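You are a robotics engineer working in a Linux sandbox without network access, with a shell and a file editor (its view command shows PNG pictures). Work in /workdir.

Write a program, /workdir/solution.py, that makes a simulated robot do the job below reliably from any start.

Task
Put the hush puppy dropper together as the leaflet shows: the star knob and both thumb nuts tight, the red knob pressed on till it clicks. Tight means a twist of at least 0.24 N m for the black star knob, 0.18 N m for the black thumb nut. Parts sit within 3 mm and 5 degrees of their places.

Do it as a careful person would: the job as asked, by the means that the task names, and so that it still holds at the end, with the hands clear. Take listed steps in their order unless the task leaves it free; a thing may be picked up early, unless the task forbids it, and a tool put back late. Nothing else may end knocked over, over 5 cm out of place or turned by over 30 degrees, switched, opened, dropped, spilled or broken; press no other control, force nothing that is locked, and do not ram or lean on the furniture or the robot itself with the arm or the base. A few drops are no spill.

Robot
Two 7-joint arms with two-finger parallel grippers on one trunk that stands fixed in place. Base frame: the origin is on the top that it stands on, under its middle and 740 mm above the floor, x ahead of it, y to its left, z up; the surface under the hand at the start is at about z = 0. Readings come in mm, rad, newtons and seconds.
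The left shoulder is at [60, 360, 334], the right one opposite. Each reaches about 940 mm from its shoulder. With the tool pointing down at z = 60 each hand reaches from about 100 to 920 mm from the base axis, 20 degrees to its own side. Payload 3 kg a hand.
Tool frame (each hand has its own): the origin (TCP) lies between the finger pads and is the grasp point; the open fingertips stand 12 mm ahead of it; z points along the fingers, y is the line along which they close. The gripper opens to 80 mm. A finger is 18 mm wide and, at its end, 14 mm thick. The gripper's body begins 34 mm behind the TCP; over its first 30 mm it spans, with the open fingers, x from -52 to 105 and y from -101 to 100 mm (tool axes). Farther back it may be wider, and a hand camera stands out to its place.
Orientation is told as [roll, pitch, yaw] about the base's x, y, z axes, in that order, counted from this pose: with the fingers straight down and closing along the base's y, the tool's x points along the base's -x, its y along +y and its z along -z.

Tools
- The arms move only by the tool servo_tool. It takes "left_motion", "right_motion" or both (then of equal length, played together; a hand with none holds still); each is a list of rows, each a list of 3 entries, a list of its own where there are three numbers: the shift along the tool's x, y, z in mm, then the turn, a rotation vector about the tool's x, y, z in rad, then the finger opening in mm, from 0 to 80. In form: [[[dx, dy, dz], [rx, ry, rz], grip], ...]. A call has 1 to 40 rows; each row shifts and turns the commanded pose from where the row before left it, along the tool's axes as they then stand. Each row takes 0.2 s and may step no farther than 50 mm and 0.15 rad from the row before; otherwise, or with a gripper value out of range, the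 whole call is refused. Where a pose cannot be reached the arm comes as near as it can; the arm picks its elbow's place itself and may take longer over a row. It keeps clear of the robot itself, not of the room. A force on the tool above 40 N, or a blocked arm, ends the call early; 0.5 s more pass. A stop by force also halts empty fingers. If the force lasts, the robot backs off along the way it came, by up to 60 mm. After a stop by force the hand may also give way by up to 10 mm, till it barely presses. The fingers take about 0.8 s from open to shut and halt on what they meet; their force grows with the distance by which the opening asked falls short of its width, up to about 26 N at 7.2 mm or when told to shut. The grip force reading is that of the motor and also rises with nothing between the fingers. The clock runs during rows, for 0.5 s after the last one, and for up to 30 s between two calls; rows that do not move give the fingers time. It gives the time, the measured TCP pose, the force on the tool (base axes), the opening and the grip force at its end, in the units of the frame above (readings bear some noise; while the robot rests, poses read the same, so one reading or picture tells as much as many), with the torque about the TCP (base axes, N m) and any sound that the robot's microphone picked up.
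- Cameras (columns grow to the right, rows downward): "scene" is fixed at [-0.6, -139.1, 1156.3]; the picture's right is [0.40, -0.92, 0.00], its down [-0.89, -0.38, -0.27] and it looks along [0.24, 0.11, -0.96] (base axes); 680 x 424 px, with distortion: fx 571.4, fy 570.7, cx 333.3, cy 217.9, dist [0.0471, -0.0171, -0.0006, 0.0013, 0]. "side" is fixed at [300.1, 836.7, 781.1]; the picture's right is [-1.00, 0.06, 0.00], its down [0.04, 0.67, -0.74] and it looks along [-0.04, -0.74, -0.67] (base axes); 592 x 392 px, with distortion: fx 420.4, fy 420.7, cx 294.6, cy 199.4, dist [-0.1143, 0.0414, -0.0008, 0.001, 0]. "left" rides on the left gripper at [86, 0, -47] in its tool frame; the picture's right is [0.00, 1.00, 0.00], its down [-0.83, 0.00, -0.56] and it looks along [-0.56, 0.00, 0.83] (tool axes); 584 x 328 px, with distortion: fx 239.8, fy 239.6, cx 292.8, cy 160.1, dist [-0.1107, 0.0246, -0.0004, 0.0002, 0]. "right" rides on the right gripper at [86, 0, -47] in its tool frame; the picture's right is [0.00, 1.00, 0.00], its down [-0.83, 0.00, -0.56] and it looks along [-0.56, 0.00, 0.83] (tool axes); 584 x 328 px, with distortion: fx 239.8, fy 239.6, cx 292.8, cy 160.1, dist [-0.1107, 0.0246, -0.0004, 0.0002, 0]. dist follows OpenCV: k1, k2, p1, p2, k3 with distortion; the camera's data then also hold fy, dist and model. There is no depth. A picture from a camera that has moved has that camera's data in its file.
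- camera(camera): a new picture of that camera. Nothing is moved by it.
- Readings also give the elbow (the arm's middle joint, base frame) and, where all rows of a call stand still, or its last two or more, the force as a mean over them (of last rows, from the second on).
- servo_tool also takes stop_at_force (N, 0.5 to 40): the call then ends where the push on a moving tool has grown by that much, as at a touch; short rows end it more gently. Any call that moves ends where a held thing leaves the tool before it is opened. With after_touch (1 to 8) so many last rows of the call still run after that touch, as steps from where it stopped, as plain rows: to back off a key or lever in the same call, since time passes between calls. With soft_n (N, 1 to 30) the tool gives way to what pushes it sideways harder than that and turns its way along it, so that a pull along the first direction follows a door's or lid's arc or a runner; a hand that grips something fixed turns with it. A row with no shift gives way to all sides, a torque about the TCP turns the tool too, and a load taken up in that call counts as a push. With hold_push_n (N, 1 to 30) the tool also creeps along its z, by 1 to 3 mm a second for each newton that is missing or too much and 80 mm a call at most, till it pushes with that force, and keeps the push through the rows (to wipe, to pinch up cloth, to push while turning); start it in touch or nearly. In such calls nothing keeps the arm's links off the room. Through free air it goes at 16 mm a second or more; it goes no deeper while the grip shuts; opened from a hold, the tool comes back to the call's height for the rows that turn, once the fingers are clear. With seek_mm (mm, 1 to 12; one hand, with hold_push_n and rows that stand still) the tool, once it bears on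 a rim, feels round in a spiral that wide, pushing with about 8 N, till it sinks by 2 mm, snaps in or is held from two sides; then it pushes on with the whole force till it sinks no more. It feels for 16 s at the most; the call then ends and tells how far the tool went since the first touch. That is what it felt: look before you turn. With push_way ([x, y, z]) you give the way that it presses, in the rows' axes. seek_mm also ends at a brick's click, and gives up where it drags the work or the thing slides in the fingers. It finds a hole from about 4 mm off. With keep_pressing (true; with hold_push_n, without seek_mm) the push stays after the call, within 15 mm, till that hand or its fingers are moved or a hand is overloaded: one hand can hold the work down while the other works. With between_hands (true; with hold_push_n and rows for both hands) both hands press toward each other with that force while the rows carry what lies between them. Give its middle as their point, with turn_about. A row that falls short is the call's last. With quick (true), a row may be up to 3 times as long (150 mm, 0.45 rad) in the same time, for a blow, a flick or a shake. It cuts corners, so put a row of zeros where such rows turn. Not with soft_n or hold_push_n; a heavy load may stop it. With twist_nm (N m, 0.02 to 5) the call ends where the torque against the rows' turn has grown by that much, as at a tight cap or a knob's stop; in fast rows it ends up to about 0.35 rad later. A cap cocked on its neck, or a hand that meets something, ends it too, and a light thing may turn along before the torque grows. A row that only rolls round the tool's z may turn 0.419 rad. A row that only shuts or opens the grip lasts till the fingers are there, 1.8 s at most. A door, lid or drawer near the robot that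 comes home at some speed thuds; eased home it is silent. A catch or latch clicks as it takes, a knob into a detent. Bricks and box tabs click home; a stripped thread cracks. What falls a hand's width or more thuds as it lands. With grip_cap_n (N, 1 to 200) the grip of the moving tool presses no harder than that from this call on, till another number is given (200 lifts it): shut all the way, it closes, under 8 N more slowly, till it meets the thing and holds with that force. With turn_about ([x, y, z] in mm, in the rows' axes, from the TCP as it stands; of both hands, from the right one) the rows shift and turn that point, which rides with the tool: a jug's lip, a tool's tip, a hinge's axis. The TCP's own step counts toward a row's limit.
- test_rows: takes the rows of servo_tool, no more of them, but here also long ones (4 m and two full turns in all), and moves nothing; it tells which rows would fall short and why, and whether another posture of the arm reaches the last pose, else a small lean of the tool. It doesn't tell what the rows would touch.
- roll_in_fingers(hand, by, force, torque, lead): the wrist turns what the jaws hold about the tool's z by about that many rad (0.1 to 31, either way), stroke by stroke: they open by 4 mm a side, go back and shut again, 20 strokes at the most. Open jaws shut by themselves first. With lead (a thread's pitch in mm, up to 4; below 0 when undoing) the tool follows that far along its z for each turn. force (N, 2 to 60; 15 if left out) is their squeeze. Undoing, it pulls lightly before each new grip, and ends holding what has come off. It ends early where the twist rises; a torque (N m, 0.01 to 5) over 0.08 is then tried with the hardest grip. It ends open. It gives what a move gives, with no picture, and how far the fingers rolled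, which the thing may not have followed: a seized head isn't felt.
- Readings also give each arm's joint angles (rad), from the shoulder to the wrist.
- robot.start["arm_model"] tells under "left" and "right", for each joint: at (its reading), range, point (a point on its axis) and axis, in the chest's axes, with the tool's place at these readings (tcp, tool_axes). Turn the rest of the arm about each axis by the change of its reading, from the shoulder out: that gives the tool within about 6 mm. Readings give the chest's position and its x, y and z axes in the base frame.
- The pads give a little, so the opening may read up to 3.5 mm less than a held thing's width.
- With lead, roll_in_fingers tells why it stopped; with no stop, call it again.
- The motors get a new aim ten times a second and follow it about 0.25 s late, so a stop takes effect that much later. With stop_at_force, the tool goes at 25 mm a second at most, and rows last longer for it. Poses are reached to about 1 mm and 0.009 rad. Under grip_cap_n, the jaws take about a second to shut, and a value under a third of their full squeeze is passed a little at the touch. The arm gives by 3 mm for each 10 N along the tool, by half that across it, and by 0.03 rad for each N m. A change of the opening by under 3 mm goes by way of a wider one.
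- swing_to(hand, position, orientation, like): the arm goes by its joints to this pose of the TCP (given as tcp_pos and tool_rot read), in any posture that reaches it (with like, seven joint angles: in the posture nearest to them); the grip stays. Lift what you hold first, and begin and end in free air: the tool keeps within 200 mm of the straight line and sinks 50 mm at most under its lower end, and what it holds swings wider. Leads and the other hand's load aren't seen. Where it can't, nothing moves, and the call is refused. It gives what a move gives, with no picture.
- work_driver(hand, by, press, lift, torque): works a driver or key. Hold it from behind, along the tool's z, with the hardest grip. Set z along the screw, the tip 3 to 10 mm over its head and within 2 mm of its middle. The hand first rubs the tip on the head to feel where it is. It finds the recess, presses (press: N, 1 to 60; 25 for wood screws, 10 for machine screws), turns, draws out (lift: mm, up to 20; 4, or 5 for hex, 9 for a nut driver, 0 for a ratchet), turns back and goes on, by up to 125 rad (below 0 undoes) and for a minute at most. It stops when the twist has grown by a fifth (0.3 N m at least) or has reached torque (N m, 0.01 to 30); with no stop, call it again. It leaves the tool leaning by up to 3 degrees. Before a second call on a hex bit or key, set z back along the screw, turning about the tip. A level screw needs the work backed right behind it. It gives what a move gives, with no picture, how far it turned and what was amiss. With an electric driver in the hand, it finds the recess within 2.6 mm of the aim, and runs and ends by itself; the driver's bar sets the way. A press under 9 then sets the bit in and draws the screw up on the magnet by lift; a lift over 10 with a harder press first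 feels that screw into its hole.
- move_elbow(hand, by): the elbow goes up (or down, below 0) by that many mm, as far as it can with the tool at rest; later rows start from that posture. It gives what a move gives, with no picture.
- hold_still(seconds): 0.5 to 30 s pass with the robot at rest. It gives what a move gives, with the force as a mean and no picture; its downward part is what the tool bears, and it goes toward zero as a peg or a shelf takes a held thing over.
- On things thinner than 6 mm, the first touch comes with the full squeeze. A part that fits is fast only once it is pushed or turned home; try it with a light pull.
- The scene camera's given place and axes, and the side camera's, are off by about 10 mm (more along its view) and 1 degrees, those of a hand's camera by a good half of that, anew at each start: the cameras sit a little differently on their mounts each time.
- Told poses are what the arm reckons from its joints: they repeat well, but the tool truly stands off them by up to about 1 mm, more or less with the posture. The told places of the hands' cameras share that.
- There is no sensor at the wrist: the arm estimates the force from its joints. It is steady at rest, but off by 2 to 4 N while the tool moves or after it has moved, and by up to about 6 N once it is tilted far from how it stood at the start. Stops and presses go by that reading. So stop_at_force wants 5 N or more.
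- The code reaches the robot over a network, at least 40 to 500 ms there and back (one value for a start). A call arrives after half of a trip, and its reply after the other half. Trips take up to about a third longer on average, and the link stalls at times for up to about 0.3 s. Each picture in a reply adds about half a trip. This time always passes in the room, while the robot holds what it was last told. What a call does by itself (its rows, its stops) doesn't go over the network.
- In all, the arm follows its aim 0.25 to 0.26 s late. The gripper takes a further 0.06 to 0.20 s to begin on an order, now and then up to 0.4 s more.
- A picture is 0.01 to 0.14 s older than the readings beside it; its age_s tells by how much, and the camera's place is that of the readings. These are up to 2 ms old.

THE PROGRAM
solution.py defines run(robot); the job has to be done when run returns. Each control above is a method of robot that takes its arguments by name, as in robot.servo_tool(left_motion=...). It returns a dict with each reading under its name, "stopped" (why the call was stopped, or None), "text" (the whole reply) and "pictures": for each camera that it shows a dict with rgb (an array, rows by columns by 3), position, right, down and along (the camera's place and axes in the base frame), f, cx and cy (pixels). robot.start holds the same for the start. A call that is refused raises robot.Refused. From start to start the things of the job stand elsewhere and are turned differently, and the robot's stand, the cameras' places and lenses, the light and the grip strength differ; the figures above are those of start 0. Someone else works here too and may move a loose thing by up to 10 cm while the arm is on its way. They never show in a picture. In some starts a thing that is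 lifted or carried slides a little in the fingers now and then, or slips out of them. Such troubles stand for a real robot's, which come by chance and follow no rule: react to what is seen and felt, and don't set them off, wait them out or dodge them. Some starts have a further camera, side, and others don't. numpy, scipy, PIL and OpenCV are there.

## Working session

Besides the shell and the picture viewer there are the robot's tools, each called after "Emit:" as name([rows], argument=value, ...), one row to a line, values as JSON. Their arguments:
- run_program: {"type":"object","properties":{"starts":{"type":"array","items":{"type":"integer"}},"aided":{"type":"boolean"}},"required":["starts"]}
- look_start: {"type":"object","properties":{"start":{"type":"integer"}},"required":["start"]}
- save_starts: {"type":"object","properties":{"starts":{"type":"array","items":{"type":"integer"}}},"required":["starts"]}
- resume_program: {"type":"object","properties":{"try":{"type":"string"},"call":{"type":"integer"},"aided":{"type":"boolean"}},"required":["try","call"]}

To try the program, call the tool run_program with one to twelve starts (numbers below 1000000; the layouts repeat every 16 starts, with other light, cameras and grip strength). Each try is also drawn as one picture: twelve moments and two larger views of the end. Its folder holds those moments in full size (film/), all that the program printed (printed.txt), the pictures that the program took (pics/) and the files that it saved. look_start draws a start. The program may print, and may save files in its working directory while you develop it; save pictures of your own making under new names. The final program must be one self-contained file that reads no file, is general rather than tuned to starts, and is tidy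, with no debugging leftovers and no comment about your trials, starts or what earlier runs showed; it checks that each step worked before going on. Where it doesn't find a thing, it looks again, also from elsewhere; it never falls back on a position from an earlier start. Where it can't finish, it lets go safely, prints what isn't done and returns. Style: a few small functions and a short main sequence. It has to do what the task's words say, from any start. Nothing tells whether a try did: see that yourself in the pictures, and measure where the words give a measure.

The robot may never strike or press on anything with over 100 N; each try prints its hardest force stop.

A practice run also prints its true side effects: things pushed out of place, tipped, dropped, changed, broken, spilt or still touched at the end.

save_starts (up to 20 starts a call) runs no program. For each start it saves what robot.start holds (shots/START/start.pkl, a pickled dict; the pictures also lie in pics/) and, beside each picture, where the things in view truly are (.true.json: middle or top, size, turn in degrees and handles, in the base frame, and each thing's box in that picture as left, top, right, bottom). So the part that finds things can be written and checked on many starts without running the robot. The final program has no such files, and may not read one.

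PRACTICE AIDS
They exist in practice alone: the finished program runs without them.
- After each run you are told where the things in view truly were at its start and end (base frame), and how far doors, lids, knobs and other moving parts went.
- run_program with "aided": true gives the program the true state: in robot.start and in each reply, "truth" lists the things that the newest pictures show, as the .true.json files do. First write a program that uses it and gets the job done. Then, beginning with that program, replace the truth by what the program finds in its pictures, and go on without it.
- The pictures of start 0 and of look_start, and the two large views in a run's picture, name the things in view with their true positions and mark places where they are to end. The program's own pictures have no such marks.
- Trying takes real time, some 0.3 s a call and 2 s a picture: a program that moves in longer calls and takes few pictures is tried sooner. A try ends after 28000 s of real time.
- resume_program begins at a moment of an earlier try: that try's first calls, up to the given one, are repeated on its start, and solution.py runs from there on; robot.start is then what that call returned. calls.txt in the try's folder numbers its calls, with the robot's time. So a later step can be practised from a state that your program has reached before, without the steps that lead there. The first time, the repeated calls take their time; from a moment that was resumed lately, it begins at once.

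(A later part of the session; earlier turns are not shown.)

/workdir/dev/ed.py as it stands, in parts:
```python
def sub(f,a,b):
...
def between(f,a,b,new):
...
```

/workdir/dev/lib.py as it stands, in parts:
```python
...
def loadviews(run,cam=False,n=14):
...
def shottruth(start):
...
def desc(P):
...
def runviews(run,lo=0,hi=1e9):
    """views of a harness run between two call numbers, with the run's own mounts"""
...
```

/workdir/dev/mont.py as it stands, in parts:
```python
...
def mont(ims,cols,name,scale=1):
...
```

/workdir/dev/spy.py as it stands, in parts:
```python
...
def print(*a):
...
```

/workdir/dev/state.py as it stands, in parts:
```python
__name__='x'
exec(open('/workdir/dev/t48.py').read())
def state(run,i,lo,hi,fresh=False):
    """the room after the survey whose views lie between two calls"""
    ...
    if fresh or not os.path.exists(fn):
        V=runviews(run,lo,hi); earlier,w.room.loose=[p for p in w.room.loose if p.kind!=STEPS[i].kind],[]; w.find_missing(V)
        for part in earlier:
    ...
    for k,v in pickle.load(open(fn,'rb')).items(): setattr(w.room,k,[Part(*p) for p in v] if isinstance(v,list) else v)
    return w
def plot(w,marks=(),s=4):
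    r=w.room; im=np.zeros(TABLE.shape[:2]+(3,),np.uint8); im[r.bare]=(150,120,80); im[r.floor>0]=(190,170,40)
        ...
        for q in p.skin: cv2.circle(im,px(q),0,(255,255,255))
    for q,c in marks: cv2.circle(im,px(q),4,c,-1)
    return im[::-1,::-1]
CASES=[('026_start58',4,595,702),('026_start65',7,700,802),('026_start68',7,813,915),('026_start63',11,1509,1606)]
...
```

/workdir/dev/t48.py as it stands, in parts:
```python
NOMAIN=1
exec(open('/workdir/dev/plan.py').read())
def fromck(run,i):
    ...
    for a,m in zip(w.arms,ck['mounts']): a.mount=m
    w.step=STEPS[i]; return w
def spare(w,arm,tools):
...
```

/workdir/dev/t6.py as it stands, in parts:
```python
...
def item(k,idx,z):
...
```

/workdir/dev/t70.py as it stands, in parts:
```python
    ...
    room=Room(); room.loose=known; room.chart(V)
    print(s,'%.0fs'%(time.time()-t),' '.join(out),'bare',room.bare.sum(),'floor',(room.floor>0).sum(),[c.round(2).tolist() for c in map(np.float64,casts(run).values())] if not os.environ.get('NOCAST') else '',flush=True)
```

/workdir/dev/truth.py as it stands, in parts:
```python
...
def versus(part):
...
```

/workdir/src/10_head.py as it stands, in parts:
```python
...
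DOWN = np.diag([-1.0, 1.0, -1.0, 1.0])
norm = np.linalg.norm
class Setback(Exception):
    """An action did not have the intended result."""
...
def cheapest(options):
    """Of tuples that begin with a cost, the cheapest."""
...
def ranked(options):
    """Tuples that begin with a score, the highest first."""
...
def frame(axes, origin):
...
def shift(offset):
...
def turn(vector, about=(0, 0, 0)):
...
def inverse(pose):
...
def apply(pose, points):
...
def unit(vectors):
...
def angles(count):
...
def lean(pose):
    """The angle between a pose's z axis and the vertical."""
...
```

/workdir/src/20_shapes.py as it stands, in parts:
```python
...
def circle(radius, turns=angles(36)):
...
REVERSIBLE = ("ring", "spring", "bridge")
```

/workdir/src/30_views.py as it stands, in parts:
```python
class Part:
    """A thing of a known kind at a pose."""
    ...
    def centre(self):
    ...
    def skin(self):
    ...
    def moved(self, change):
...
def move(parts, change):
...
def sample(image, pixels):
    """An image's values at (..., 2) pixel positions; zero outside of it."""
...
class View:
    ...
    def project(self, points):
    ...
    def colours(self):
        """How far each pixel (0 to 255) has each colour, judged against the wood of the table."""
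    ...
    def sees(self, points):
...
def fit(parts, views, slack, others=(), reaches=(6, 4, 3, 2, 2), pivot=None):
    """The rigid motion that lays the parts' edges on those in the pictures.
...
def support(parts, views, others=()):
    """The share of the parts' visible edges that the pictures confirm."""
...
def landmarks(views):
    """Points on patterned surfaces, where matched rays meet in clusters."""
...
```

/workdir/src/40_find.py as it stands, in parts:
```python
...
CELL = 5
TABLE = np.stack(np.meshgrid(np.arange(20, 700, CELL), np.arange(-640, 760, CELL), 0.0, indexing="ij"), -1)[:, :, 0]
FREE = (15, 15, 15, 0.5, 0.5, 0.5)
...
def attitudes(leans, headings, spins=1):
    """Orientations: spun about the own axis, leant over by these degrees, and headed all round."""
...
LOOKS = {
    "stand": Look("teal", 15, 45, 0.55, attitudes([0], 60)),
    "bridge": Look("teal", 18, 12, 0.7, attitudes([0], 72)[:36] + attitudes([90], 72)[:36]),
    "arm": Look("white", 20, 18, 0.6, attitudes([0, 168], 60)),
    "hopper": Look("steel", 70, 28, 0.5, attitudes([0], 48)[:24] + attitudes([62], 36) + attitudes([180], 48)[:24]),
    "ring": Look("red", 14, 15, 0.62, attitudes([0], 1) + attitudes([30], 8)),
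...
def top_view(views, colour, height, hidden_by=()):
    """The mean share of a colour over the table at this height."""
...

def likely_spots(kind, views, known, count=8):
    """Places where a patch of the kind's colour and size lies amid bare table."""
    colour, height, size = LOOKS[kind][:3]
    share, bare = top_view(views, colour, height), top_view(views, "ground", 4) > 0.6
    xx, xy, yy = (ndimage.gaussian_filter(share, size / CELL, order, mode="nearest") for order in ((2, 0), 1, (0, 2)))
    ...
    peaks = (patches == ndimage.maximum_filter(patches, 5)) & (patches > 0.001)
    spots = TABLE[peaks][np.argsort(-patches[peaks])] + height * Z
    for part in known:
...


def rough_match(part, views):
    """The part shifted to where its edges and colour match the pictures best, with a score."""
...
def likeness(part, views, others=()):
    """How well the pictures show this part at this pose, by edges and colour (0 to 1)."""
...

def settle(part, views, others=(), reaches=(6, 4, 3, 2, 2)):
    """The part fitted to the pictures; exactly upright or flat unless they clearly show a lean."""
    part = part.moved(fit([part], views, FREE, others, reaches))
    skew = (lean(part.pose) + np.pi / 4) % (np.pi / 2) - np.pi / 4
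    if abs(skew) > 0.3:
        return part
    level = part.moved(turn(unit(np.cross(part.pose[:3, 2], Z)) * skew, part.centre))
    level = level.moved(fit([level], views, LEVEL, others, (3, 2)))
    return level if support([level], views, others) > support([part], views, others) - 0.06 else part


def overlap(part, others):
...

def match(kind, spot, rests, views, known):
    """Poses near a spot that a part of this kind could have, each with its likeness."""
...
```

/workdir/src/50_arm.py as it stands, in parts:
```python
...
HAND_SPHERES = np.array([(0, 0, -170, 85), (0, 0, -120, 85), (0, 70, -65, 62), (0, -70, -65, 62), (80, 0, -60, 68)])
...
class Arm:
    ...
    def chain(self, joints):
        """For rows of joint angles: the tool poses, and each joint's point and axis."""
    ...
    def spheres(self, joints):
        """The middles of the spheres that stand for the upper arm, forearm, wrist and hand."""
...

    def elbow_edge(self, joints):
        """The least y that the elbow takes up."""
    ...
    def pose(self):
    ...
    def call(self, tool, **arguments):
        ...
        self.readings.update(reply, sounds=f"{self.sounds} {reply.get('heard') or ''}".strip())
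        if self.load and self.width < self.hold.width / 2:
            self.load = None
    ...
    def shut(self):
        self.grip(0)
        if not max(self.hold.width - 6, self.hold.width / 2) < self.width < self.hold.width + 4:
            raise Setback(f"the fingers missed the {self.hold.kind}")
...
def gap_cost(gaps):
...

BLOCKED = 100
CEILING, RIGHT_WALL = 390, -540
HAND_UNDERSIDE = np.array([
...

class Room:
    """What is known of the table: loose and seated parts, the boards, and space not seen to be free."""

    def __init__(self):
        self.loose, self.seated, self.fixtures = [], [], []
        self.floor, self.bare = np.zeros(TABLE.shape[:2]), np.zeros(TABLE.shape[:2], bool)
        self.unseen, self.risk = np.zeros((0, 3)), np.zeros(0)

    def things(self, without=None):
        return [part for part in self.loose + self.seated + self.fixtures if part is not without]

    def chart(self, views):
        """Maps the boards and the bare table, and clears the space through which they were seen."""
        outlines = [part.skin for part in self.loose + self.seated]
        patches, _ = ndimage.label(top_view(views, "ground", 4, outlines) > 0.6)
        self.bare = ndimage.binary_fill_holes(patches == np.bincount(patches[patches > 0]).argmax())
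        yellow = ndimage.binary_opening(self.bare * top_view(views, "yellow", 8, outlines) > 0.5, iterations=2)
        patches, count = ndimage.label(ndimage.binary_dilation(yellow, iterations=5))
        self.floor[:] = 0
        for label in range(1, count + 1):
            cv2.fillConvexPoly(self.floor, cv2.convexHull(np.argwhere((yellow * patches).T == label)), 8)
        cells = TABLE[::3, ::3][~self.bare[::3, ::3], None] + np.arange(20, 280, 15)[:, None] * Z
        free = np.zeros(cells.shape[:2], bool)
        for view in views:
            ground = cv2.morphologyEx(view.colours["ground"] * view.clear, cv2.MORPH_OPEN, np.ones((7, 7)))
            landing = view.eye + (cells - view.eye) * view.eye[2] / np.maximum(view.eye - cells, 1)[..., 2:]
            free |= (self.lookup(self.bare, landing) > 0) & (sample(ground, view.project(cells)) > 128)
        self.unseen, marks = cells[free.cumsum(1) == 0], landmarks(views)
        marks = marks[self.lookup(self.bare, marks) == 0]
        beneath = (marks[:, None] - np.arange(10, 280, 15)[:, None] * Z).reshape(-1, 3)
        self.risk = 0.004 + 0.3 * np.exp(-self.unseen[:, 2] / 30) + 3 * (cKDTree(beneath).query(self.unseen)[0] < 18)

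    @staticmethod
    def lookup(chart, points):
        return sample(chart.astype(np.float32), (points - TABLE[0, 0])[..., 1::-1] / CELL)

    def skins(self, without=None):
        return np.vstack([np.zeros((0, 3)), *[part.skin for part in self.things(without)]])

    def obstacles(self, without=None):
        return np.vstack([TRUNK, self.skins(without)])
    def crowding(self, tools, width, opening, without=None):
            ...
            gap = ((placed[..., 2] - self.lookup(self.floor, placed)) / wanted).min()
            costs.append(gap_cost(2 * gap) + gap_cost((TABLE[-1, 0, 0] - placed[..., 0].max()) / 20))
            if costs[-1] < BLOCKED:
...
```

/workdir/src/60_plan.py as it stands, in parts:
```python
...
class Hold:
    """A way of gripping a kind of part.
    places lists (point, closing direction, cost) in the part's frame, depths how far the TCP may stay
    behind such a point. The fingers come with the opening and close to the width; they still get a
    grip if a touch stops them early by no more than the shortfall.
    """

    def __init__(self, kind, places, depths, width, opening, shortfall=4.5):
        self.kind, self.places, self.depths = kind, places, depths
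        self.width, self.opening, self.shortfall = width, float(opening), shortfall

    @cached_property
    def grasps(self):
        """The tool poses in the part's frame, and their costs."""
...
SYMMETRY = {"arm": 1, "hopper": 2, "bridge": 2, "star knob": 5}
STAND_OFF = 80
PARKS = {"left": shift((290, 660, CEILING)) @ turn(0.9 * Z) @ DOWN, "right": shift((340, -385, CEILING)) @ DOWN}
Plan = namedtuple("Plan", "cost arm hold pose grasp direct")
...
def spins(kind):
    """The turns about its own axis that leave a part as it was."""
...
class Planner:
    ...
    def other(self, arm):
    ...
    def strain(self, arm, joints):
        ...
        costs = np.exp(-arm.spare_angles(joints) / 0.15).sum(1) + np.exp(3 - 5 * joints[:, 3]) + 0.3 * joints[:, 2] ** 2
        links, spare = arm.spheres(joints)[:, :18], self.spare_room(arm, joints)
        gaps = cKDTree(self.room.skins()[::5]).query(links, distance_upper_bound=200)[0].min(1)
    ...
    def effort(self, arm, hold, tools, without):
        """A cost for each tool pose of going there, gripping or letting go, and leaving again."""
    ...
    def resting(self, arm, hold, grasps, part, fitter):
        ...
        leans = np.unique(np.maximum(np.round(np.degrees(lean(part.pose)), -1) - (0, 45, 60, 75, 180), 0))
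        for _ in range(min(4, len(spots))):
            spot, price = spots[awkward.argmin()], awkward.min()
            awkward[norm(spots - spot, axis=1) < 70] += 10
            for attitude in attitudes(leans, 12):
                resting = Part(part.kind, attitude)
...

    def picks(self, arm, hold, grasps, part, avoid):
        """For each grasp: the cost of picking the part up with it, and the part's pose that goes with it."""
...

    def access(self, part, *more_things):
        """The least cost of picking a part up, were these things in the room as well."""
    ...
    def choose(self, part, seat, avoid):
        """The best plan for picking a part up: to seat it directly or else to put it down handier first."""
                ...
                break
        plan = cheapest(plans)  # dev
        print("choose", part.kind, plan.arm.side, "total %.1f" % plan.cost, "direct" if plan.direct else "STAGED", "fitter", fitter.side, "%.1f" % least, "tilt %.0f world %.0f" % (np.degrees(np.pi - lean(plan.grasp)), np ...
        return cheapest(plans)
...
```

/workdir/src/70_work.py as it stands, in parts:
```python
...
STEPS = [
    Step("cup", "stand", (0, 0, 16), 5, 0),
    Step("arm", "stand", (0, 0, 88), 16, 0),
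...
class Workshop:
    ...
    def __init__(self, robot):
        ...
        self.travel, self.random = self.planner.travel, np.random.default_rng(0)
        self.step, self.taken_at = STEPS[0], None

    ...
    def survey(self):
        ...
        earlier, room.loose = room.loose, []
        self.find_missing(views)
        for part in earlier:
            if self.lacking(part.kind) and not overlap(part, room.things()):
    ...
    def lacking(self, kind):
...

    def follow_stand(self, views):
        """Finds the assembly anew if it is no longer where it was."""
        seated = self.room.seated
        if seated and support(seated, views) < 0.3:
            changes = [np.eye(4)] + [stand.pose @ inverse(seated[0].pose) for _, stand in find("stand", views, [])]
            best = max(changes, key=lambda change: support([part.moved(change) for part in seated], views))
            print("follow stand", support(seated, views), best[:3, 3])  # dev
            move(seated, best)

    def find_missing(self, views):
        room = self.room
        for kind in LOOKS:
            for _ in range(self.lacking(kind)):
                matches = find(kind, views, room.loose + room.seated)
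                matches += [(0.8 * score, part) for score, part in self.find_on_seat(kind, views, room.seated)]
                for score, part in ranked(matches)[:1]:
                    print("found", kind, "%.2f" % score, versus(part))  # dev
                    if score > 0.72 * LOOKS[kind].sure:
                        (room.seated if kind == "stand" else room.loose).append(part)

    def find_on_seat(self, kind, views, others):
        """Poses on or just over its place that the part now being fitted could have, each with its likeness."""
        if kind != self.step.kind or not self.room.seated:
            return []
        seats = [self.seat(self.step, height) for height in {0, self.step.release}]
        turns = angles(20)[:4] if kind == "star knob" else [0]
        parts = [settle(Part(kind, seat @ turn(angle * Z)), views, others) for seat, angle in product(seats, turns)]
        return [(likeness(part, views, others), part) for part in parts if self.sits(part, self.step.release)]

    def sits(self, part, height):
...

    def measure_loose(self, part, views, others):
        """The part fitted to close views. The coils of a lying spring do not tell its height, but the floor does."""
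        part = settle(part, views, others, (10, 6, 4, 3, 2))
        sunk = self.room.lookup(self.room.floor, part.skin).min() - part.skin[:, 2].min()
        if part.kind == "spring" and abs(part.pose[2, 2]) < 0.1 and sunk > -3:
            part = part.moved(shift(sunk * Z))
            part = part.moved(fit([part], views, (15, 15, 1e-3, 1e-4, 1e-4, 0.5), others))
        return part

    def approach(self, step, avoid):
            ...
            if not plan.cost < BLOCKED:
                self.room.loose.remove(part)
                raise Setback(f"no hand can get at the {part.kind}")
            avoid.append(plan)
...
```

```bash
cd /workdir && cat dev/ed.py && cat > /tmp/e1.py <<'E'
exec(open('/workdir/dev/ed.py').read())
sub('40_find','np.arange(20, 700, CELL)','np.arange(20, 780, CELL)')
sub('50_arm','''    def elbow_edge(self, joints):''','''    def link_points(self, joints):
        """Points inside the upper arm, the wrist and the forearm, which bulges to one side."""
        _, points, axes = self.chain(joints)
        bulge = np.linspace(points[:, 3], points[:, 5] + 70 * axes[:, 5], 4, axis=1)
        return np.hstack([self.spheres(joints)[:, :-len(HAND_SPHERES)], bulge])

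    def elbow_edge(self, joints):''')
sub('60_plan','links, spare = arm.spheres(joints)[:, :18], self','links, spare = arm.link_points(joints), self')
sub('50_arm','''BLOCKED = 100
''','''def leaflet_heights(marks, width=425, depth=200, height=265):
    """How high the leaning leaflet may stand over each cell of the table, judged by the marks on its face."""
    corners = np.random.default_rng(0).choice(marks, (3, 400))
    normals = unit(np.cross(corners[1] - corners[0], corners[2] - corners[0]))
    on_plane = (abs(((marks[:, None] - corners[0]) * normals).sum(2)) < 3) & (abs(abs(normals[:, 2]) - 0.5) < 0.2)
    face = marks[on_plane[:, on_plane.sum(0).argmax()]]
    if len(face) < 30:
        return np.zeros(TABLE.shape[:2])
    normal = np.linalg.eigh(np.cov(face.T))[1][:, 0]
    heights, along = (face.mean(0) - TABLE) @ normal / normal[2], unit(np.cross(normal, Z))
    first, last = np.percentile(face @ along, (1, 99))
    within = (TABLE @ along > last - width) & (TABLE @ along < first + width)
    return np.clip(heights, 0, height) * within * (heights * abs(normal[2]) < depth * norm(normal[:2]))


BLOCKED = 100
''')
between('50_arm','''class Room:''','''    @staticmethod
    def lookup''','''class Room:
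    """What is known of the table: loose and seated parts, the boards, the leaflet, and space not seen to be free."""

    def __init__(self):
        self.loose, self.seated, self.fixtures = [], [], []
        self.floor, self.bare, self.back_wall = np.zeros(TABLE.shape[:2]), np.zeros(TABLE.shape[:2], bool), 660
        self.leaflet, self.unseen, self.risk = np.zeros((0, 3)), np.zeros((0, 3)), np.zeros(0)

    def things(self, without=None):
        return [part for part in self.loose + self.seated + self.fixtures if part is not without]

    def chart(self, views):
        self.chart_floor(views)
        marks = landmarks(views)
        marks = marks[self.lookup(self.bare, marks) == 0]
        heights = leaflet_heights(marks) * ~ndimage.binary_erosion(self.bare)
        covered = ndimage.binary_dilation(heights > 0, iterations=3)
        tops, rim = TABLE + heights[..., None] * Z, (heights > 0) & ~ndimage.binary_erosion(heights > 0)
        self.leaflet = np.vstack([tops[heights > 0][::2], *np.linspace(TABLE[rim][::2], tops[rim][::2], 16)])
        self.chart_space(views, ~self.bare & ~covered, marks[self.lookup(covered, marks) == 0])

    def chart_floor(self, views):
        """Maps the bare table, which ends at the wall, and the boards on it."""
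        outlines = [part.skin for part in self.loose + self.seated]
        patches, _ = ndimage.label(top_view(views, "ground", 4, outlines) > 0.6)
        self.bare = ndimage.binary_fill_holes(patches == np.bincount(patches[patches > 0]).argmax())
        self.back_wall = TABLE[self.bare.sum(1) > 20, 0, 0].max()
        yellow = ndimage.binary_opening(self.bare * top_view(views, "yellow", 8, outlines) > 0.5, iterations=2)
        patches, count = ndimage.label(ndimage.binary_dilation(yellow, iterations=5))
        self.floor[:] = 0
        for label in range(1, count + 1):
            cv2.fillConvexPoly(self.floor, cv2.convexHull(np.argwhere((yellow * patches).T == label)), 8)

    def chart_space(self, views, unknown, marks):
        """Keeps the space over unknown cells through which no table was seen; beneath marks it is surely taken."""
        cells = TABLE[::3, ::3][unknown[::3, ::3], None] + np.arange(20, 280, 15)[:, None] * Z
        free = np.zeros(cells.shape[:2], bool)
        for view in views:
            ground = cv2.morphologyEx(view.colours["ground"] * view.clear, cv2.MORPH_OPEN, np.ones((7, 7)))
            landing = view.eye + (cells - view.eye) * view.eye[2] / np.maximum(view.eye - cells, 1)[..., 2:]
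            free |= (self.lookup(self.bare, landing) > 0) & (sample(ground, view.project(cells)) > 128)
        self.unseen = cells[(free.cumsum(1) == 0) & (cells[..., 0] < self.back_wall)]
        beneath = (marks[:, None] - np.arange(10, 280, 15)[:, None] * Z).reshape(-1, 3)
        self.risk = 0.004 + 0.3 * np.exp(-self.unseen[:, 2] / 30) + 3 * (cKDTree(beneath).query(self.unseen)[0] < 18)

''')
sub('50_arm','np.vstack([np.zeros((0, 3)), *[part.skin for part in self.things(without)]])','np.vstack([self.leaflet, *[part.skin for part in self.things(without)]])')
sub('50_arm','gap_cost((TABLE[-1, 0, 0] - placed[..., 0].max()) / 20)','gap_cost((self.back_wall - placed[..., 0].max()) / 20)')
E
python3 /tmp/e1.py; sed -n '/def chart_space/,/def obstacles/p' src/50_arm.py | tail -12
```

```text
def sub(f,a,b):
    f='/workdir/'+f; s=open(f).read(); assert s.count(a)==1,(f,a,s.count(a)); open(f,'w').write(s.replace(a,b))
def between(f,a,b,new):
    f='/workdir/'+f; s=open(f).read(); i=s.index(a); j=s.index(b,i) if b else len(s); open(f,'w').write(s[:i]+new+s[j:])Traceback (most recent call last):
  File "/tmp/e1.py", line 2, in <module>
    sub('40_find','np.arange(20, 700, CELL)','np.arange(20, 780, CELL)')
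    ~~~^^^^^^^^^^^^^^^^^^^^^^^^^^^^^^^^^^^^^^^^^^^^^^^^^^^^^^^^^^^^^^^^^
  File "<string>", line 2, in sub
FileNotFoundError: [Errno 2] No such file or directory: '/workdir/40_find'
```

```bash
cd /workdir && cat > dev/ed.py <<'E'
def _p(f): return '/workdir/'+f if '/' in f else f'/workdir/src/{f}.py'
def sub(f,a,b):
    f=_p(f); s=open(f).read(); assert s.count(a)==1,(f,a,s.count(a)); open(f,'w').write(s.replace(a,b))
def between(f,a,b,new):
    f=_p(f); s=open(f).read(); i=s.index(a); j=s.index(b,i) if b else len(s); open(f,'w').write(s[:i]+new+s[j:])
E
python3 /tmp/e1.py; cat dev/all.sh; cat > /tmp/e2.py <<'E'
exec(open('/workdir/dev/ed.py').read())
sub('dev/plan.py','''    return w
if __name__''','''    rechart(w,run,lambda:loadviews(run,n=8)[:15],w)
    return w
def rechart(w,run,views,first):
    fn=f'/workdir/runs/{run}/chart2.pkl'
    if not os.path.exists(fn):
        r=Room(); r.loose,r.seated=first.room.loose,first.room.seated; r.chart(views()); pickle.dump({k:v for k,v in vars(r).items() if not isinstance(v,list)},open(fn,'wb'))
    vars(w.room).update(pickle.load(open(fn,'rb')))
if __name__''')
sub('dev/t48.py',"    w.step=STEPS[i]; return w","    if 'leaflet' not in ck['room']: rechart(w,run,lambda:runviews(run,0,130)[:15],fromck(run,0) if i else w)\n    w.step=STEPS[i]; return w")
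sub('dev/state.py',"    for q,c in marks:","    for q in r.leaflet: cv2.circle(im,px(q),1,(int(q[2]*.9),120,120))\n    for q,c in marks:")
E
python3 /tmp/e2.py; rm runs/*/state*.pkl; cat > dev/t82.py <<'E'
exec(open('/workdir/dev/state.py').read())
I=[]
for f in sorted(glob.glob('/workdir/runs/02[3-6]*/ck0.pkl'))[::-1]:
    run=f.split('/')[3]; s=int(run[9:]); w=fromck(run,0); t=next(t for t in shottruth(s) if 'leaflet' in t['name'])
    P=shift((*t['centre'][:2],0))@turn(np.radians(t['yaw'])*Z); L=apply(inverse(P),w.room.leaflet); d=L[:,1]-(.577*L[:,2]-100)
    print(run,w.room.back_wall,len(L),L.min(0).round(),L.max(0).round(),[d[(L[:,0]*a>100)&(abs(L[:,2]-z)<30)].min().round(1).item() for a in (1,-1) for z in (30,230)],len(w.room.unseen))
    if len(I)<4: I.append(plot(w,s=2))
mont(I,2,'a')
E
export OMP_NUM_THREADS=1 OPENBLAS_NUM_THREADS=1; time python3 dev/t82.py | sed 's/  */ /g' | cut -c1-220
```

```text
export OMP_NUM_THREADS=1 OPENBLAS_NUM_THREADS=1; cd /workdir
python3 $1 015_start{2,6,8,10,14,11} 008_start13 007_start0 > /tmp/o1 2>&1 & python3 $1 007_start{1,3,5,7,9,12,15} 020_start4 > /tmp/o2 2>&1; wait; cat /tmp/o1 /tmp/o2 | uniq
026_start68 725.0 3906 [-235. -100. 0.] [230. 100. 265.] [0.6, -0.6, -1.1, -2.5] 20585
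026_start67 725.0 3912 [-242. -100. 0.] [231. 101. 265.] [-0.5, -0.3, 0.6, 0.9] 21292
026_start65 725.0 3960 [-254. -100. 0.] [230. 100. 265.] [-0.1, -1.1, 0.1, -0.9] 21509
026_start63 730.0 4035 [-264. -98. 0.] [228. 102. 265.] [1.3, -1.1, 0.3, -2.3] 17170
026_start61 725.0 3884 [-236. -99. 0.] [227. 101. 265.] [-0.6, -2.1, 0.3, -1.1] 17102
026_start59 725.0 3910 [-232. -100. 0.] [233. 100. 265.] [0.5, 3.4, -0.5, 2.4] 16843
026_start58 725.0 3885 [-232. -101. 0.] [230. 101. 265.] [-0.2, -3.9, -2.7, -6.6] 20604
026_start57 725.0 3858 [-229. -101. 0.] [226. 99. 265.] [0.3, -0.5, -1.7, -2.5] 21428
026_start54 725.0 3886 [-244. -100. 0.] [226. 102. 265.] [0.9, -1.3, -2.3, -4.6] 21144
026_start53 725.0 3897 [-244. -95. 0.] [226. 100. 265.] [0.7, -0.7, 1.1, -0.4] 18178
025_start56 725.0 3865 [-240. -100. 0.] [230. 101. 265.] [0.8, 0.2, -0.6, -1.2] 18840
025_start52 725.0 3899 [-240. -100. 0.] [225. 100. 265.] [0.7, 0.8, -1.1, -1.1] 21252
025_start51 725.0 3965 [-257. -99. 0.] [228. 101. 265.] [0.1, -2.4, -0.0, -2.6] 17766
025_start50 725.0 3859 [-230. -100. 0.] [233. 103. 265.] [-1.2, -4.3, 1.3, -1.8] 20704
025_start49 725.0 3913 [-234. -100. 0.] [230. 100. 265.] [-0.5, 0.6, 0.7, 1.7] 21818
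025_start47 725.0 4071 [-258. -100. 0.] [240. 102. 265.] [1.6, 1.8, -0.6, -0.5] 16825
025_start46 725.0 3856 [-231. -98. 0.] [230. 103. 265.] [2.6, 1.3, 1.0, -0.4] 21327
025_start44 725.0 4011 [-250. -100. 0.] [235. 100. 265.] [0.8, -1.0, -1.3, -3.3] 17153
025_start39 725.0 3860 [-245. -101. 0.] [231. 102. 265.] [0.9, -0.5, -2.2, -4.0] 17546
025_start32 675.0 3970 [-252. -100. 0.] [228. 101. 265.] [0.5, -0.8, -0.3, -1.6] 17608
023_start45 725.0 3911 [-244. -102. 0.] [232. 99. 265.] [-2.2, -1.9, -0.4, 0.1] 16369
023_start43 725.0 3912 [-250. -102. 0.] [228. 104. 265.] [1.0, -2.6, -5.2, -9.5] 16980
023_start42 725.0 3917 [-238. -109. 0.] [233. 108. 265.] [-9.6, -1.4, 3.2, 11.4] 20347
023_start41 725.0 3871 [-234. -96. 0.] [226. 99. 265.] [-0.1, -2.2, -1.0, -3.2] 18490
023_start40 725.0 3817 [-223. -101. 0.] [230. 101. 265.] [0.8, 0.9, -1.4, -1.3] 18623
023_start38 720.0 3984 [-220. -100. 0.] [245. 100. 265.] [0.2, 2.5, -0.6, 1.6] 20211
023_start37 725.0 3838 [-239. -100. 0.] [226. 100. 265.] [-0.5, -0.9, 0.3, -0.1] 18464
023_start36 725.0 3926 [-230. -100. 0.] [230. 95. 265.] [-0.2, 0.5, -0.3, 0.4] 20366
023_start35 725.0 3933 [-252. -99. 0.] [230. 103. 265.] [0.4, -1.1, 2.7, 1.2] 17647
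023_start34 725.0 3832 [-231. -101. 0.] [229. 99. 265.] [-1.5, -3.2, -2.2, -3.8] 20894
real	0m48.177s
user	0m59.695s
sys	0m3.612s
```

View /workdir/v/a.png

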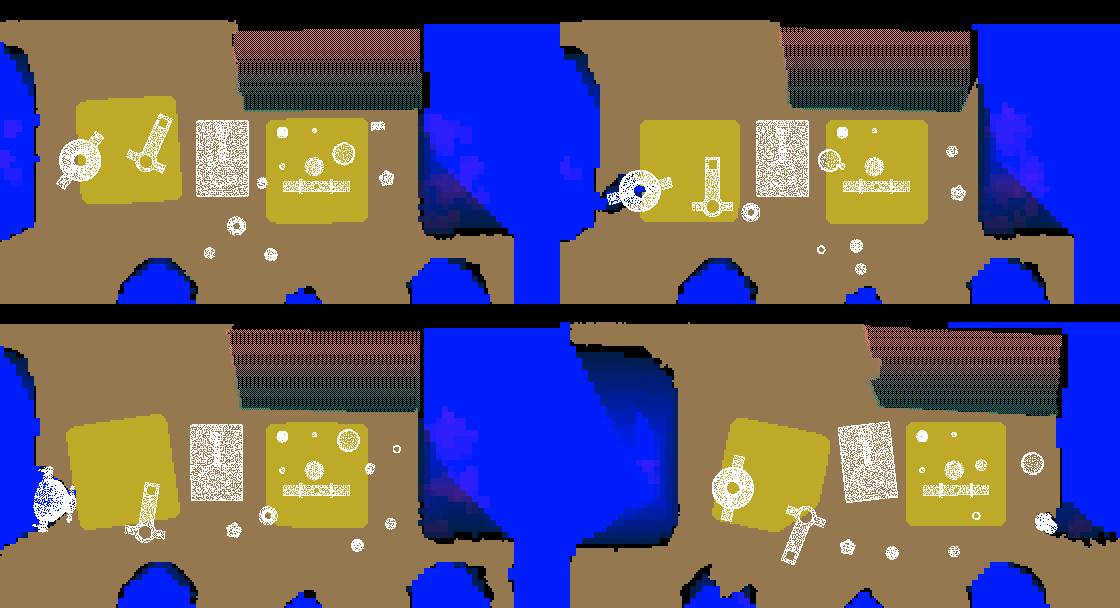

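```bash
cd /workdir && cat > /tmp/e1.py <<'E'
exec(open('/workdir/dev/ed.py').read())
sub('50_arm','''    corners = np.random.default_rng(0).choice(marks, (3, 400))
''','''    marks = np.vstack([Z, marks[marks[:, 2] > 40]])
    corners = np.random.default_rng(0).choice(marks, (3, 400))
''')
sub('40_find','''def settle(part, views, others=(), reaches=(6, 4, 3, 2, 2)):
    """The part fitted to the pictures; exactly upright or flat unless they clearly show a lean."""
    part = part.moved(fit([part], views, FREE, others, reaches))
    skew = (lean(part.pose) + np.pi / 4) % (np.pi / 2) - np.pi / 4
    if abs(skew) > 0.3:
        return part
    level = part.moved(turn(unit(np.cross(part.pose[:3, 2], Z)) * skew, part.centre))
''','''def skew(part):
    """By how much a part leans more than in the nearest way of resting on level ground."""
    lying = 75 if part.kind in ("star knob", "nozzle", "red knob") else 90
    return min(lean(part.pose) - np.radians((0, lying, 180)), key=abs)


def settle(part, views, others=(), reaches=(6, 4, 3, 2, 2)):
    """The part fitted to the pictures; resting as on level ground unless they clearly show otherwise."""
    part = part.moved(fit([part], views, FREE, others, reaches))
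    if abs(skew(part)) > 0.3:
        return part
    level = part.moved(turn(unit(np.cross(part.pose[:3, 2], Z)) * skew(part), part.centre))
''')
E
python3 /tmp/e1.py; cat > dev/t83.py <<'E'
exec(open('/workdir/dev/state.py').read())
w=fromck('026_start59',1); V=runviews('026_start59',214,313); T=[p for v in V for p in v.truth if p.kind=='arm'][-1]; print(desc(T.pose),T.centre)
known=[p for p in w.room.loose+w.room.seated if p.kind in('stand',)]
print(likely_spots('arm',V,known), likely_spots('arm',V,[p for p in w.room.loose if p.kind=='bridge']))
s=settle(T,V); print(desc(s.pose),likeness(s,V),support([s],V))
for sp in likely_spots('arm',V,known):
    if norm(sp-T.centre)<90: print(sp,[(round(a,2),desc(p.pose)) for a,p in match('arm',sp,LOOKS['arm'].rests[:60],V,known)])
w=fromck('026_start63',11); V=runviews('026_start63',1490,1508)
for sp in [(643,58,15),(650,55,15)]:
  t=time.time(); print([(round(a,2),desc(p.pose)) for a,p in match('red knob',np.array(sp,float),LOOKS['red knob'].rests,V,[])],time.time()-t)
E
export OMP_NUM_THREADS=1 OPENBLAS_NUM_THREADS=1; time python3 dev/t83.py | sed 's/  */ /g; s/np.float64//g' | cut -c1-260
```

```text
[356.8 -80.1 26. ] lean 0.0 yaw 48.0 [327.32 -53.6 34.29]
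[[ 120. -175. 20.]
 [ 95. 30. 20.]
 [ 515. -265. 20.]
 [ 125. -320. 20.]
 [ 530. 120. 20.]
 [ 130. 355. 20.]
 [ 580. -370. 20.]
 [ 735. -390. 20.]] [[ 120. -175. 20.]
 [ 95. 30. 20.]
 [ 515. -265. 20.]
 [ 125. -320. 20.]
 [ 530. 120. 20.]
 [ 130. 355. 20.]
 [ 580. -370. 20.]
 [ 735. -390. 20.]]
[355. -80.4 22.5] lean 4.5 yaw 48.1 0.6987685303920885 0.6987685303920885
[((0.66), '[643.6 75.2 11.2] lean 75.0 yaw 1.0'), ((0.66), '[643.9 75.2 11.2] lean 75.0 yaw 0.8'), ((0.56), '[661.9 46.3 4.8] lean 57.3 yaw -109.3')] 0.4974172115325928
[((0.55), '[656.9 39.7 3.8] lean 54.8 yaw -142.4'), ((0.49), '[633.2 73.1 20. ] lean 97.3 yaw 29.5'), ((0.66), '[643.9 75.2 11.2] lean 75.0 yaw 0.9')] 0.2464902400970459
real	0m3.342s
user	0m3.229s
sys	0m0.124s
```

```bash
cd /workdir && cat > dev/t83.py <<'E'
exec(open('/workdir/dev/state.py').read())
I=[]
for lo,hi in ((214,313),(314,419)):
  V=runviews('026_start59',lo,hi)
  for c,h in (('white',20),('white',40)):
    I.append(np.repeat((255*top_view(V,c,h))[::-1,::-1,None].astype(np.uint8),3,2))
  print(likely_spots('arm',V,[],20)[:,:2].tolist())
mont(I,2,'a',2)
E
python3 dev/t83.py
```

```text
[[120.0, -175.0], [95.0, 30.0], [515.0, -265.0], [125.0, -320.0], [530.0, 120.0], [130.0, 355.0], [580.0, -370.0], [735.0, -390.0], [70.0, -275.0], [70.0, 440.0], [70.0, 275.0], [380.0, -60.0], [215.0, 630.0], [525.0, -160.0], [195.0, -375.0], [235.0, -340.0], [375.0, -365.0], [445.0, 555.0], [300.0, -40.0], [330.0, 145.0]]
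[[115.0, -175.0], [515.0, -265.0], [95.0, 30.0], [130.0, -330.0], [130.0, 380.0], [535.0, 120.0], [75.0, -280.0], [575.0, -370.0], [70.0, 275.0], [215.0, 625.0], [380.0, -60.0], [195.0, -375.0], [525.0, -160.0], [520.0, -40.0], [370.0, -365.0], [505.0, 440.0], [230.0, -340.0], [330.0, 145.0], [345.0, -95.0], [65.0, -430.0]]
```

View /workdir/v/a.png

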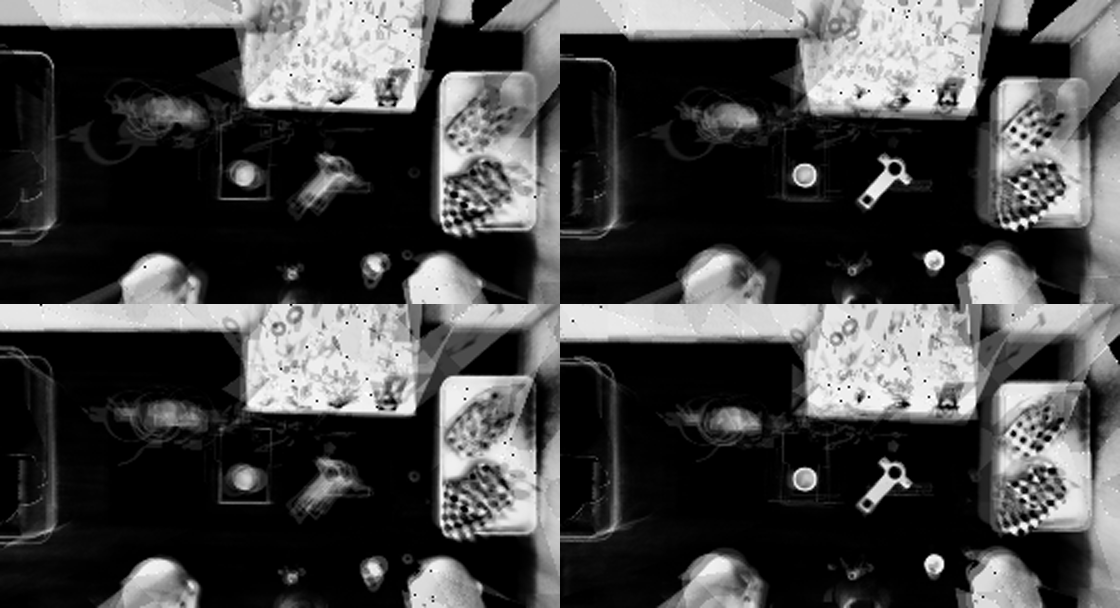

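```bash
cd /workdir && cat > /tmp/e1.py <<'E'
exec(open('/workdir/dev/ed.py').read())
sub('40_find','''def likely_spots(kind, views, known, count=8):
    """Places where a patch of the kind's colour and size lies amid bare table."""
    colour, height, size = LOOKS[kind][:3]
    share, bare = top_view(views, colour, height), ''','''def likely_spots(kind, views, known, rise, count=8):
    """Places where a patch of the kind's colour and size lies amid bare table, raised from it by so much."""
    colour, height, size = LOOKS[kind][:3]
    share, bare = top_view(views, colour, rise + height), ''')
sub('40_find','np.argsort(-patches[peaks])] + height * Z','np.argsort(-patches[peaks])] + rise * Z')
between('40_find','def match(kind','','''def rated(guesses, views, known):
    """The guesses fitted to the pictures, each with its likeness, as far as they can lie that way."""
    matches = []
    for guess in guesses:
        near = [part for part in known if norm(part.centre - guess.centre) < part.shape.radius + guess.shape.radius + 20]
        part = settle(guess, views, near)
        if -5 < part.skin[:, 2].min() < 45 and not overlap(part, near):
            matches.append((likeness(part, views, near) + 0.03 * (abs(skew(part)) < 0.01), part))
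    return matches


def nearest_views(views, spot):
    return sorted((view for view in views if view.sees(spot[None])[0]), key=lambda view: norm(view.eye - spot))[:6]


def match(kind, spot, rests, views, known):
    """Poses that a part of this kind could have if it lay on a spot, each with its likeness."""
    views, guesses = nearest_views(views, spot + LOOKS[kind].height * Z), []
    for part in [Part(kind, rest) for rest in rests if len(views) > 1]:
        patch = apply(part.pose, 26 * Z) if kind == "plunger" else part.centre
        guesses.append(rough_match(part.moved(shift(spot - (*patch[:2], part.skin[:, 2].min()))), views[:4]))
    return rated([part for _, part in ranked(guesses)[:1 + len(rests) // 20]], views, known)


def find(kind, views, known, earlier=()):
    """What may be a part of this kind, besides the known ones: likeness and part, the best first."""
    matches = [found for part in earlier if part.kind == kind
               for found in rated([part], nearest_views(views, part.centre), known)]
    for rise in (0, 20):
        for upright, spot in product((True, False), likely_spots(kind, views, known, rise)):
            if any(score > LOOKS[kind].sure for score, _ in matches):
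                return ranked(matches)
            rests = [rest for rest in LOOKS[kind].rests if (lean(rest) < 0.01) == upright]
            matches += match(kind, spot, rests, views, known)
    return ranked(matches)
''')
sub('60_plan','''    behind such a point. The fingers come with the opening and close to the width; they still get a
    grip if a touch stops them early by no more than the shortfall.
    """

    def __init__(self, kind, places, depths, width, opening, shortfall=4.5):
        self.kind, self.places, self.depths = kind, places, depths
        self.width, self.opening, self.shortfall = width, float(opening), shortfall
''','''    behind such a point. The fingers come with the opening and close to about the width, within the
    limits; they still get a grip if a touch stops them early by no more than the shortfall.
    """

    def __init__(self, kind, places, depths, width, opening, shortfall=4.5, limits=None):
        self.kind, self.places, self.depths = kind, places, depths
        self.width, self.opening, self.shortfall = width, float(opening), shortfall
        self.limits = limits or (max(width - 6, width / 2), width + 4)
''')
sub('50_arm','self.width < self.hold.width / 2:','self.width < min(self.hold.width / 2, self.hold.limits[0]):')
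sub('50_arm','max(self.hold.width - 6, self.hold.width / 2) < self.width < self.hold.width + 4','self.hold.limits[0] < self.width < self.hold.limits[1]')
between('60_plan','    def picks(self','    def access(','''    def pick_costs(self, arm, hold, tools, part, avoid):
        """For each tool pose: the cost of picking the part up with it, higher if one like it has failed."""
        costs = self.effort(arm, hold, tools, part) + 0.5 * (np.pi - lean(tools)) ** 2
        for failed in avoid:
            change = inverse(failed.pose @ failed.grasp) @ tools
            costs += 4 * (failed.arm is arm) * (norm(change[..., :3, 3], axis=-1) < 20) * (change.trace(0, -2, -1) > 3.8)
        return costs

    def picks(self, arm, hold, grasps, part, avoid):
        """For each grasp: the cost of picking the part up with it, and the part's pose that goes with it."""
        poses = part.pose @ spins(part.kind)
        if part.kind in REVERSIBLE:
            poses = np.concatenate([poses, poses @ turn(np.pi * X, part.shape.centre)])
        costs = self.pick_costs(arm, hold, poses @ grasps[:, None], part, avoid)
        return costs.min(1), poses[costs.argmin(1)]

    def makeshift(self, arm, part, avoid):
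        """A plan that grips a small part anyhow across its middle, only to get it out of a tight place."""
        hold = Hold(part.kind, [], [], 1.2 * part.shape.radius, 2 * part.shape.radius + 8, limits=(2, 80))
        choices = product((0, 5, 9, 12), angles(24), (0, 0.35, -0.35, 0.7, -0.7))
        tools = np.array([shift(part.centre + rise * Z) @ turn(heading * Z) @ turn(tilt * Y) @ DOWN
                          for rise, heading, tilt in choices])
        askew = np.sin(np.pi * abs(tools[:, :3, 1] @ part.pose[:3, 2]))
        costs = self.pick_costs(arm, hold, tools, part, avoid) + (tools[:, 2, 3] - part.centre[2]) / 4 + 2 * askew
        return Plan(costs.min() + AWKWARD, arm, hold, part.pose, inverse(part.pose) @ tools[costs.argmin()], False)

''')
sub('60_plan','''                break
        plan = cheapest(plans)  # dev''','''                break
        if cheapest(plans).cost > AWKWARD and part.shape.radius < 36:
            plans += [self.makeshift(arm, part, avoid) for arm in self.arms]
        plan = cheapest(plans)  # dev''')
sub('60_plan','"direct" if plan.direct else "STAGED"','"direct" if plan.direct else "STAGED" if plan.hold.places else "MAKESHIFT"')
sub('60_plan','STAND_OFF = 80\n','STAND_OFF = 80\n')
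sub('50_arm','BLOCKED = 100\n','AWKWARD, BLOCKED = 25, 100\n')
sub('60_plan','''        for _ in range(min(4, len(spots))):''','''        as_it_is = turn(np.outer(angles(12), Z)) @ frame(part.pose[:3, :3], (0, 0, 0))
        for _ in range(min(4, len(spots))):''')
sub('60_plan','for attitude in attitudes(leans, 12):','for attitude in attitudes(leans, 12) if hold.places else as_it_is:')
sub('70_work','self.step, self.taken_at = STEPS[0], None','self.step, self.taken_at, self.doubted = STEPS[0], None, []')
sub('70_work','''        self.find_missing(views)
        for part in earlier:''','''        self.find_missing(views, earlier)
        for part in earlier:''')
between('70_work','    def follow_stand','    def find_on_seat','''    def follow_stand(self, views):
        """Moves the assembly if it is not seen where it was, but clearly elsewhere."""
        seated = self.room.seated
        if seated and support(seated, views) < 0.3:
            changes = [stand.pose @ inverse(seated[0].pose) for _, stand in find("stand", views, [])]
            options = [(support([part.moved(change) for part in seated], views), change) for change in changes]
            print("follow stand", support(seated, views), [(round(s, 2), c[:3, 3]) for s, c in ranked(options)[:1]])  # dev
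            move(seated, ranked([(0.38, np.eye(4)), *options])[0][1])

    def find_missing(self, views, earlier=()):
        """Adds the best match for each part that is lacking; one that has led nowhere before comes last."""
        room = self.room
        for kind in [kind for kind in LOOKS for _ in range(self.lacking(kind))]:
            matches = find(kind, views, room.loose + room.seated, [*earlier, *self.doubted[-1:]])
            matches += [(0.8 * score, part) for score, part in self.find_on_seat(kind, views, room.seated)]
            least, options = LOOKS[kind].sure * (0.62 if kind == self.step.kind else 0.72), []
            for score, part in matches:
                score *= 0.8 if room.bare.any() and not room.lookup(room.bare, part.centre) else 1
                doubts = sum(other.kind == kind and norm(other.centre - part.centre) < 25 for other in self.doubted)
                options += [(score * 0.85 ** doubts, part)] if score > least else []
            for score, part in ranked(options)[:1]:
                print("found", kind, "%.2f" % score, versus(part))  # dev
                (room.seated if kind == "stand" else room.loose).append(part)

    def doubt(self, part):
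        self.room.loose.remove(part)
        self.doubted.append(part)

''')
between('70_work','    def measure_loose','        sunk = ','''    def measure_loose(self, part, views, others):
        """The part fitted to close views. The coils of a lying spring do not tell its height, but the floor does."""
        part = settle(part, views, others, (10, 6, 4, 3, 2))
        if lean(part.pose) > 0.1 or likeness(part, views, others) < 0.85 * LOOKS[part.kind].sure:
            spot = np.array([*part.centre[:2], part.skin[:, 2].min() - 8])
            rivals = match(part.kind, spot, LOOKS[part.kind].rests, views, others)
            _, part = ranked([(likeness(part, views, others) + 0.07, part), *rivals])[0]
''')
sub('70_work','''                self.room.loose.remove(part)
                raise Setback(f"no hand''','''                self.doubt(part)
                raise Setback(f"no hand''')
sub('70_work','''                self.room.loose.remove(part)
                self.find_missing(views)''','''                self.doubt(part)
                self.find_missing(views)''')
E
python3 /tmp/e1.py; rm -f runs/*/state*.pkl; cat > dev/t82.py <<'E'
exec(open('/workdir/dev/state.py').read())
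for c in CASES+[('026_start59',1,214,313),('026_start65',7,803,908),('026_start65',7,909,1009),('026_start65',7,1010,1107),('026_start65',7,1108,1210)]:
    t=time.time(); print=lambda *a:a[1]==STEPS[c[1]].kind and builtins.print(*a); w=state(*c); print=builtins.print; part=next((p for p in w.room.loose if p.kind==w.step.kind),None); print(c,time.time()-t)
    if part: t=time.time(); w.planner.choose(part,w.seat(w.step,w.step.release),[]); print(time.time()-t)
E
sed -i 's/w.find_missing(V)$/w.find_missing(V,earlier)/' dev/state.py
export OMP_NUM_THREADS=1 OPENBLAS_NUM_THREADS=1; time python3 dev/t82.py | sed "s/'//g" | cut -c1-160
```

```text
found ring 0.73 at [375.8  55.2  19.4] lean 31.6
(026_start58, 4, 595, 702) 8.257453680038452
choose ring left total 27.4 MAKESHIFT fitter right 0.2 tilt 51 world 20 [-1.  2.  7.]
1.2826464176177979
(026_start65, 7, 700, 802) 6.6217546463012695
found spring 0.59 at [443.3  -1.   15.1] lean 90.0
(026_start68, 7, 813, 915) 10.995671033859253
choose spring left total 28.8 MAKESHIFT fitter right 1.3 tilt 106 world 40 [ 0.  9. 16.]
6.21081805229187
found red knob 0.58 at [643.4  76.5  10.3] lean 75.0
(026_start63, 11, 1509, 1606) 7.985006809234619
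choose red knob left total 30.7 MAKESHIFT fitter left 0.1 tilt 104 world 40 [ 0. -0. 20.]
2.4341440200805664
found arm 0.69 at [355.1 -80.2  22.4] lean 4.5
(026_start59, 1, 214, 313) 33.20661950111389
choose arm right total 0.8 direct fitter right 0.1 tilt 0 world 4 [ 0. 44. 14.]
0.9352583885192871
found spring 0.54 at [497.8 122.8   9.6] lean 90.0
(026_start65, 7, 803, 908) 6.420859336853027
choose spring left total inf STAGED fitter right 1.3 tilt 45 world 45 [ 0.  4. 31.]
5.269916534423828
found spring 0.51 at [ 230.5 -207.5   24.8] lean 90.0
(026_start65, 7, 909, 1009) 6.4033894538879395
choose spring right total 6.0 direct fitter right 1.3 tilt 45 world 45 [ 0.  6. 26.]
13.256145715713501
(026_start65, 7, 1010, 1107) 6.730338096618652
(026_start65, 7, 1108, 1210) 6.390507459640503
real	2m3.134s
user	2m6.900s
sys	0m1.469s
```

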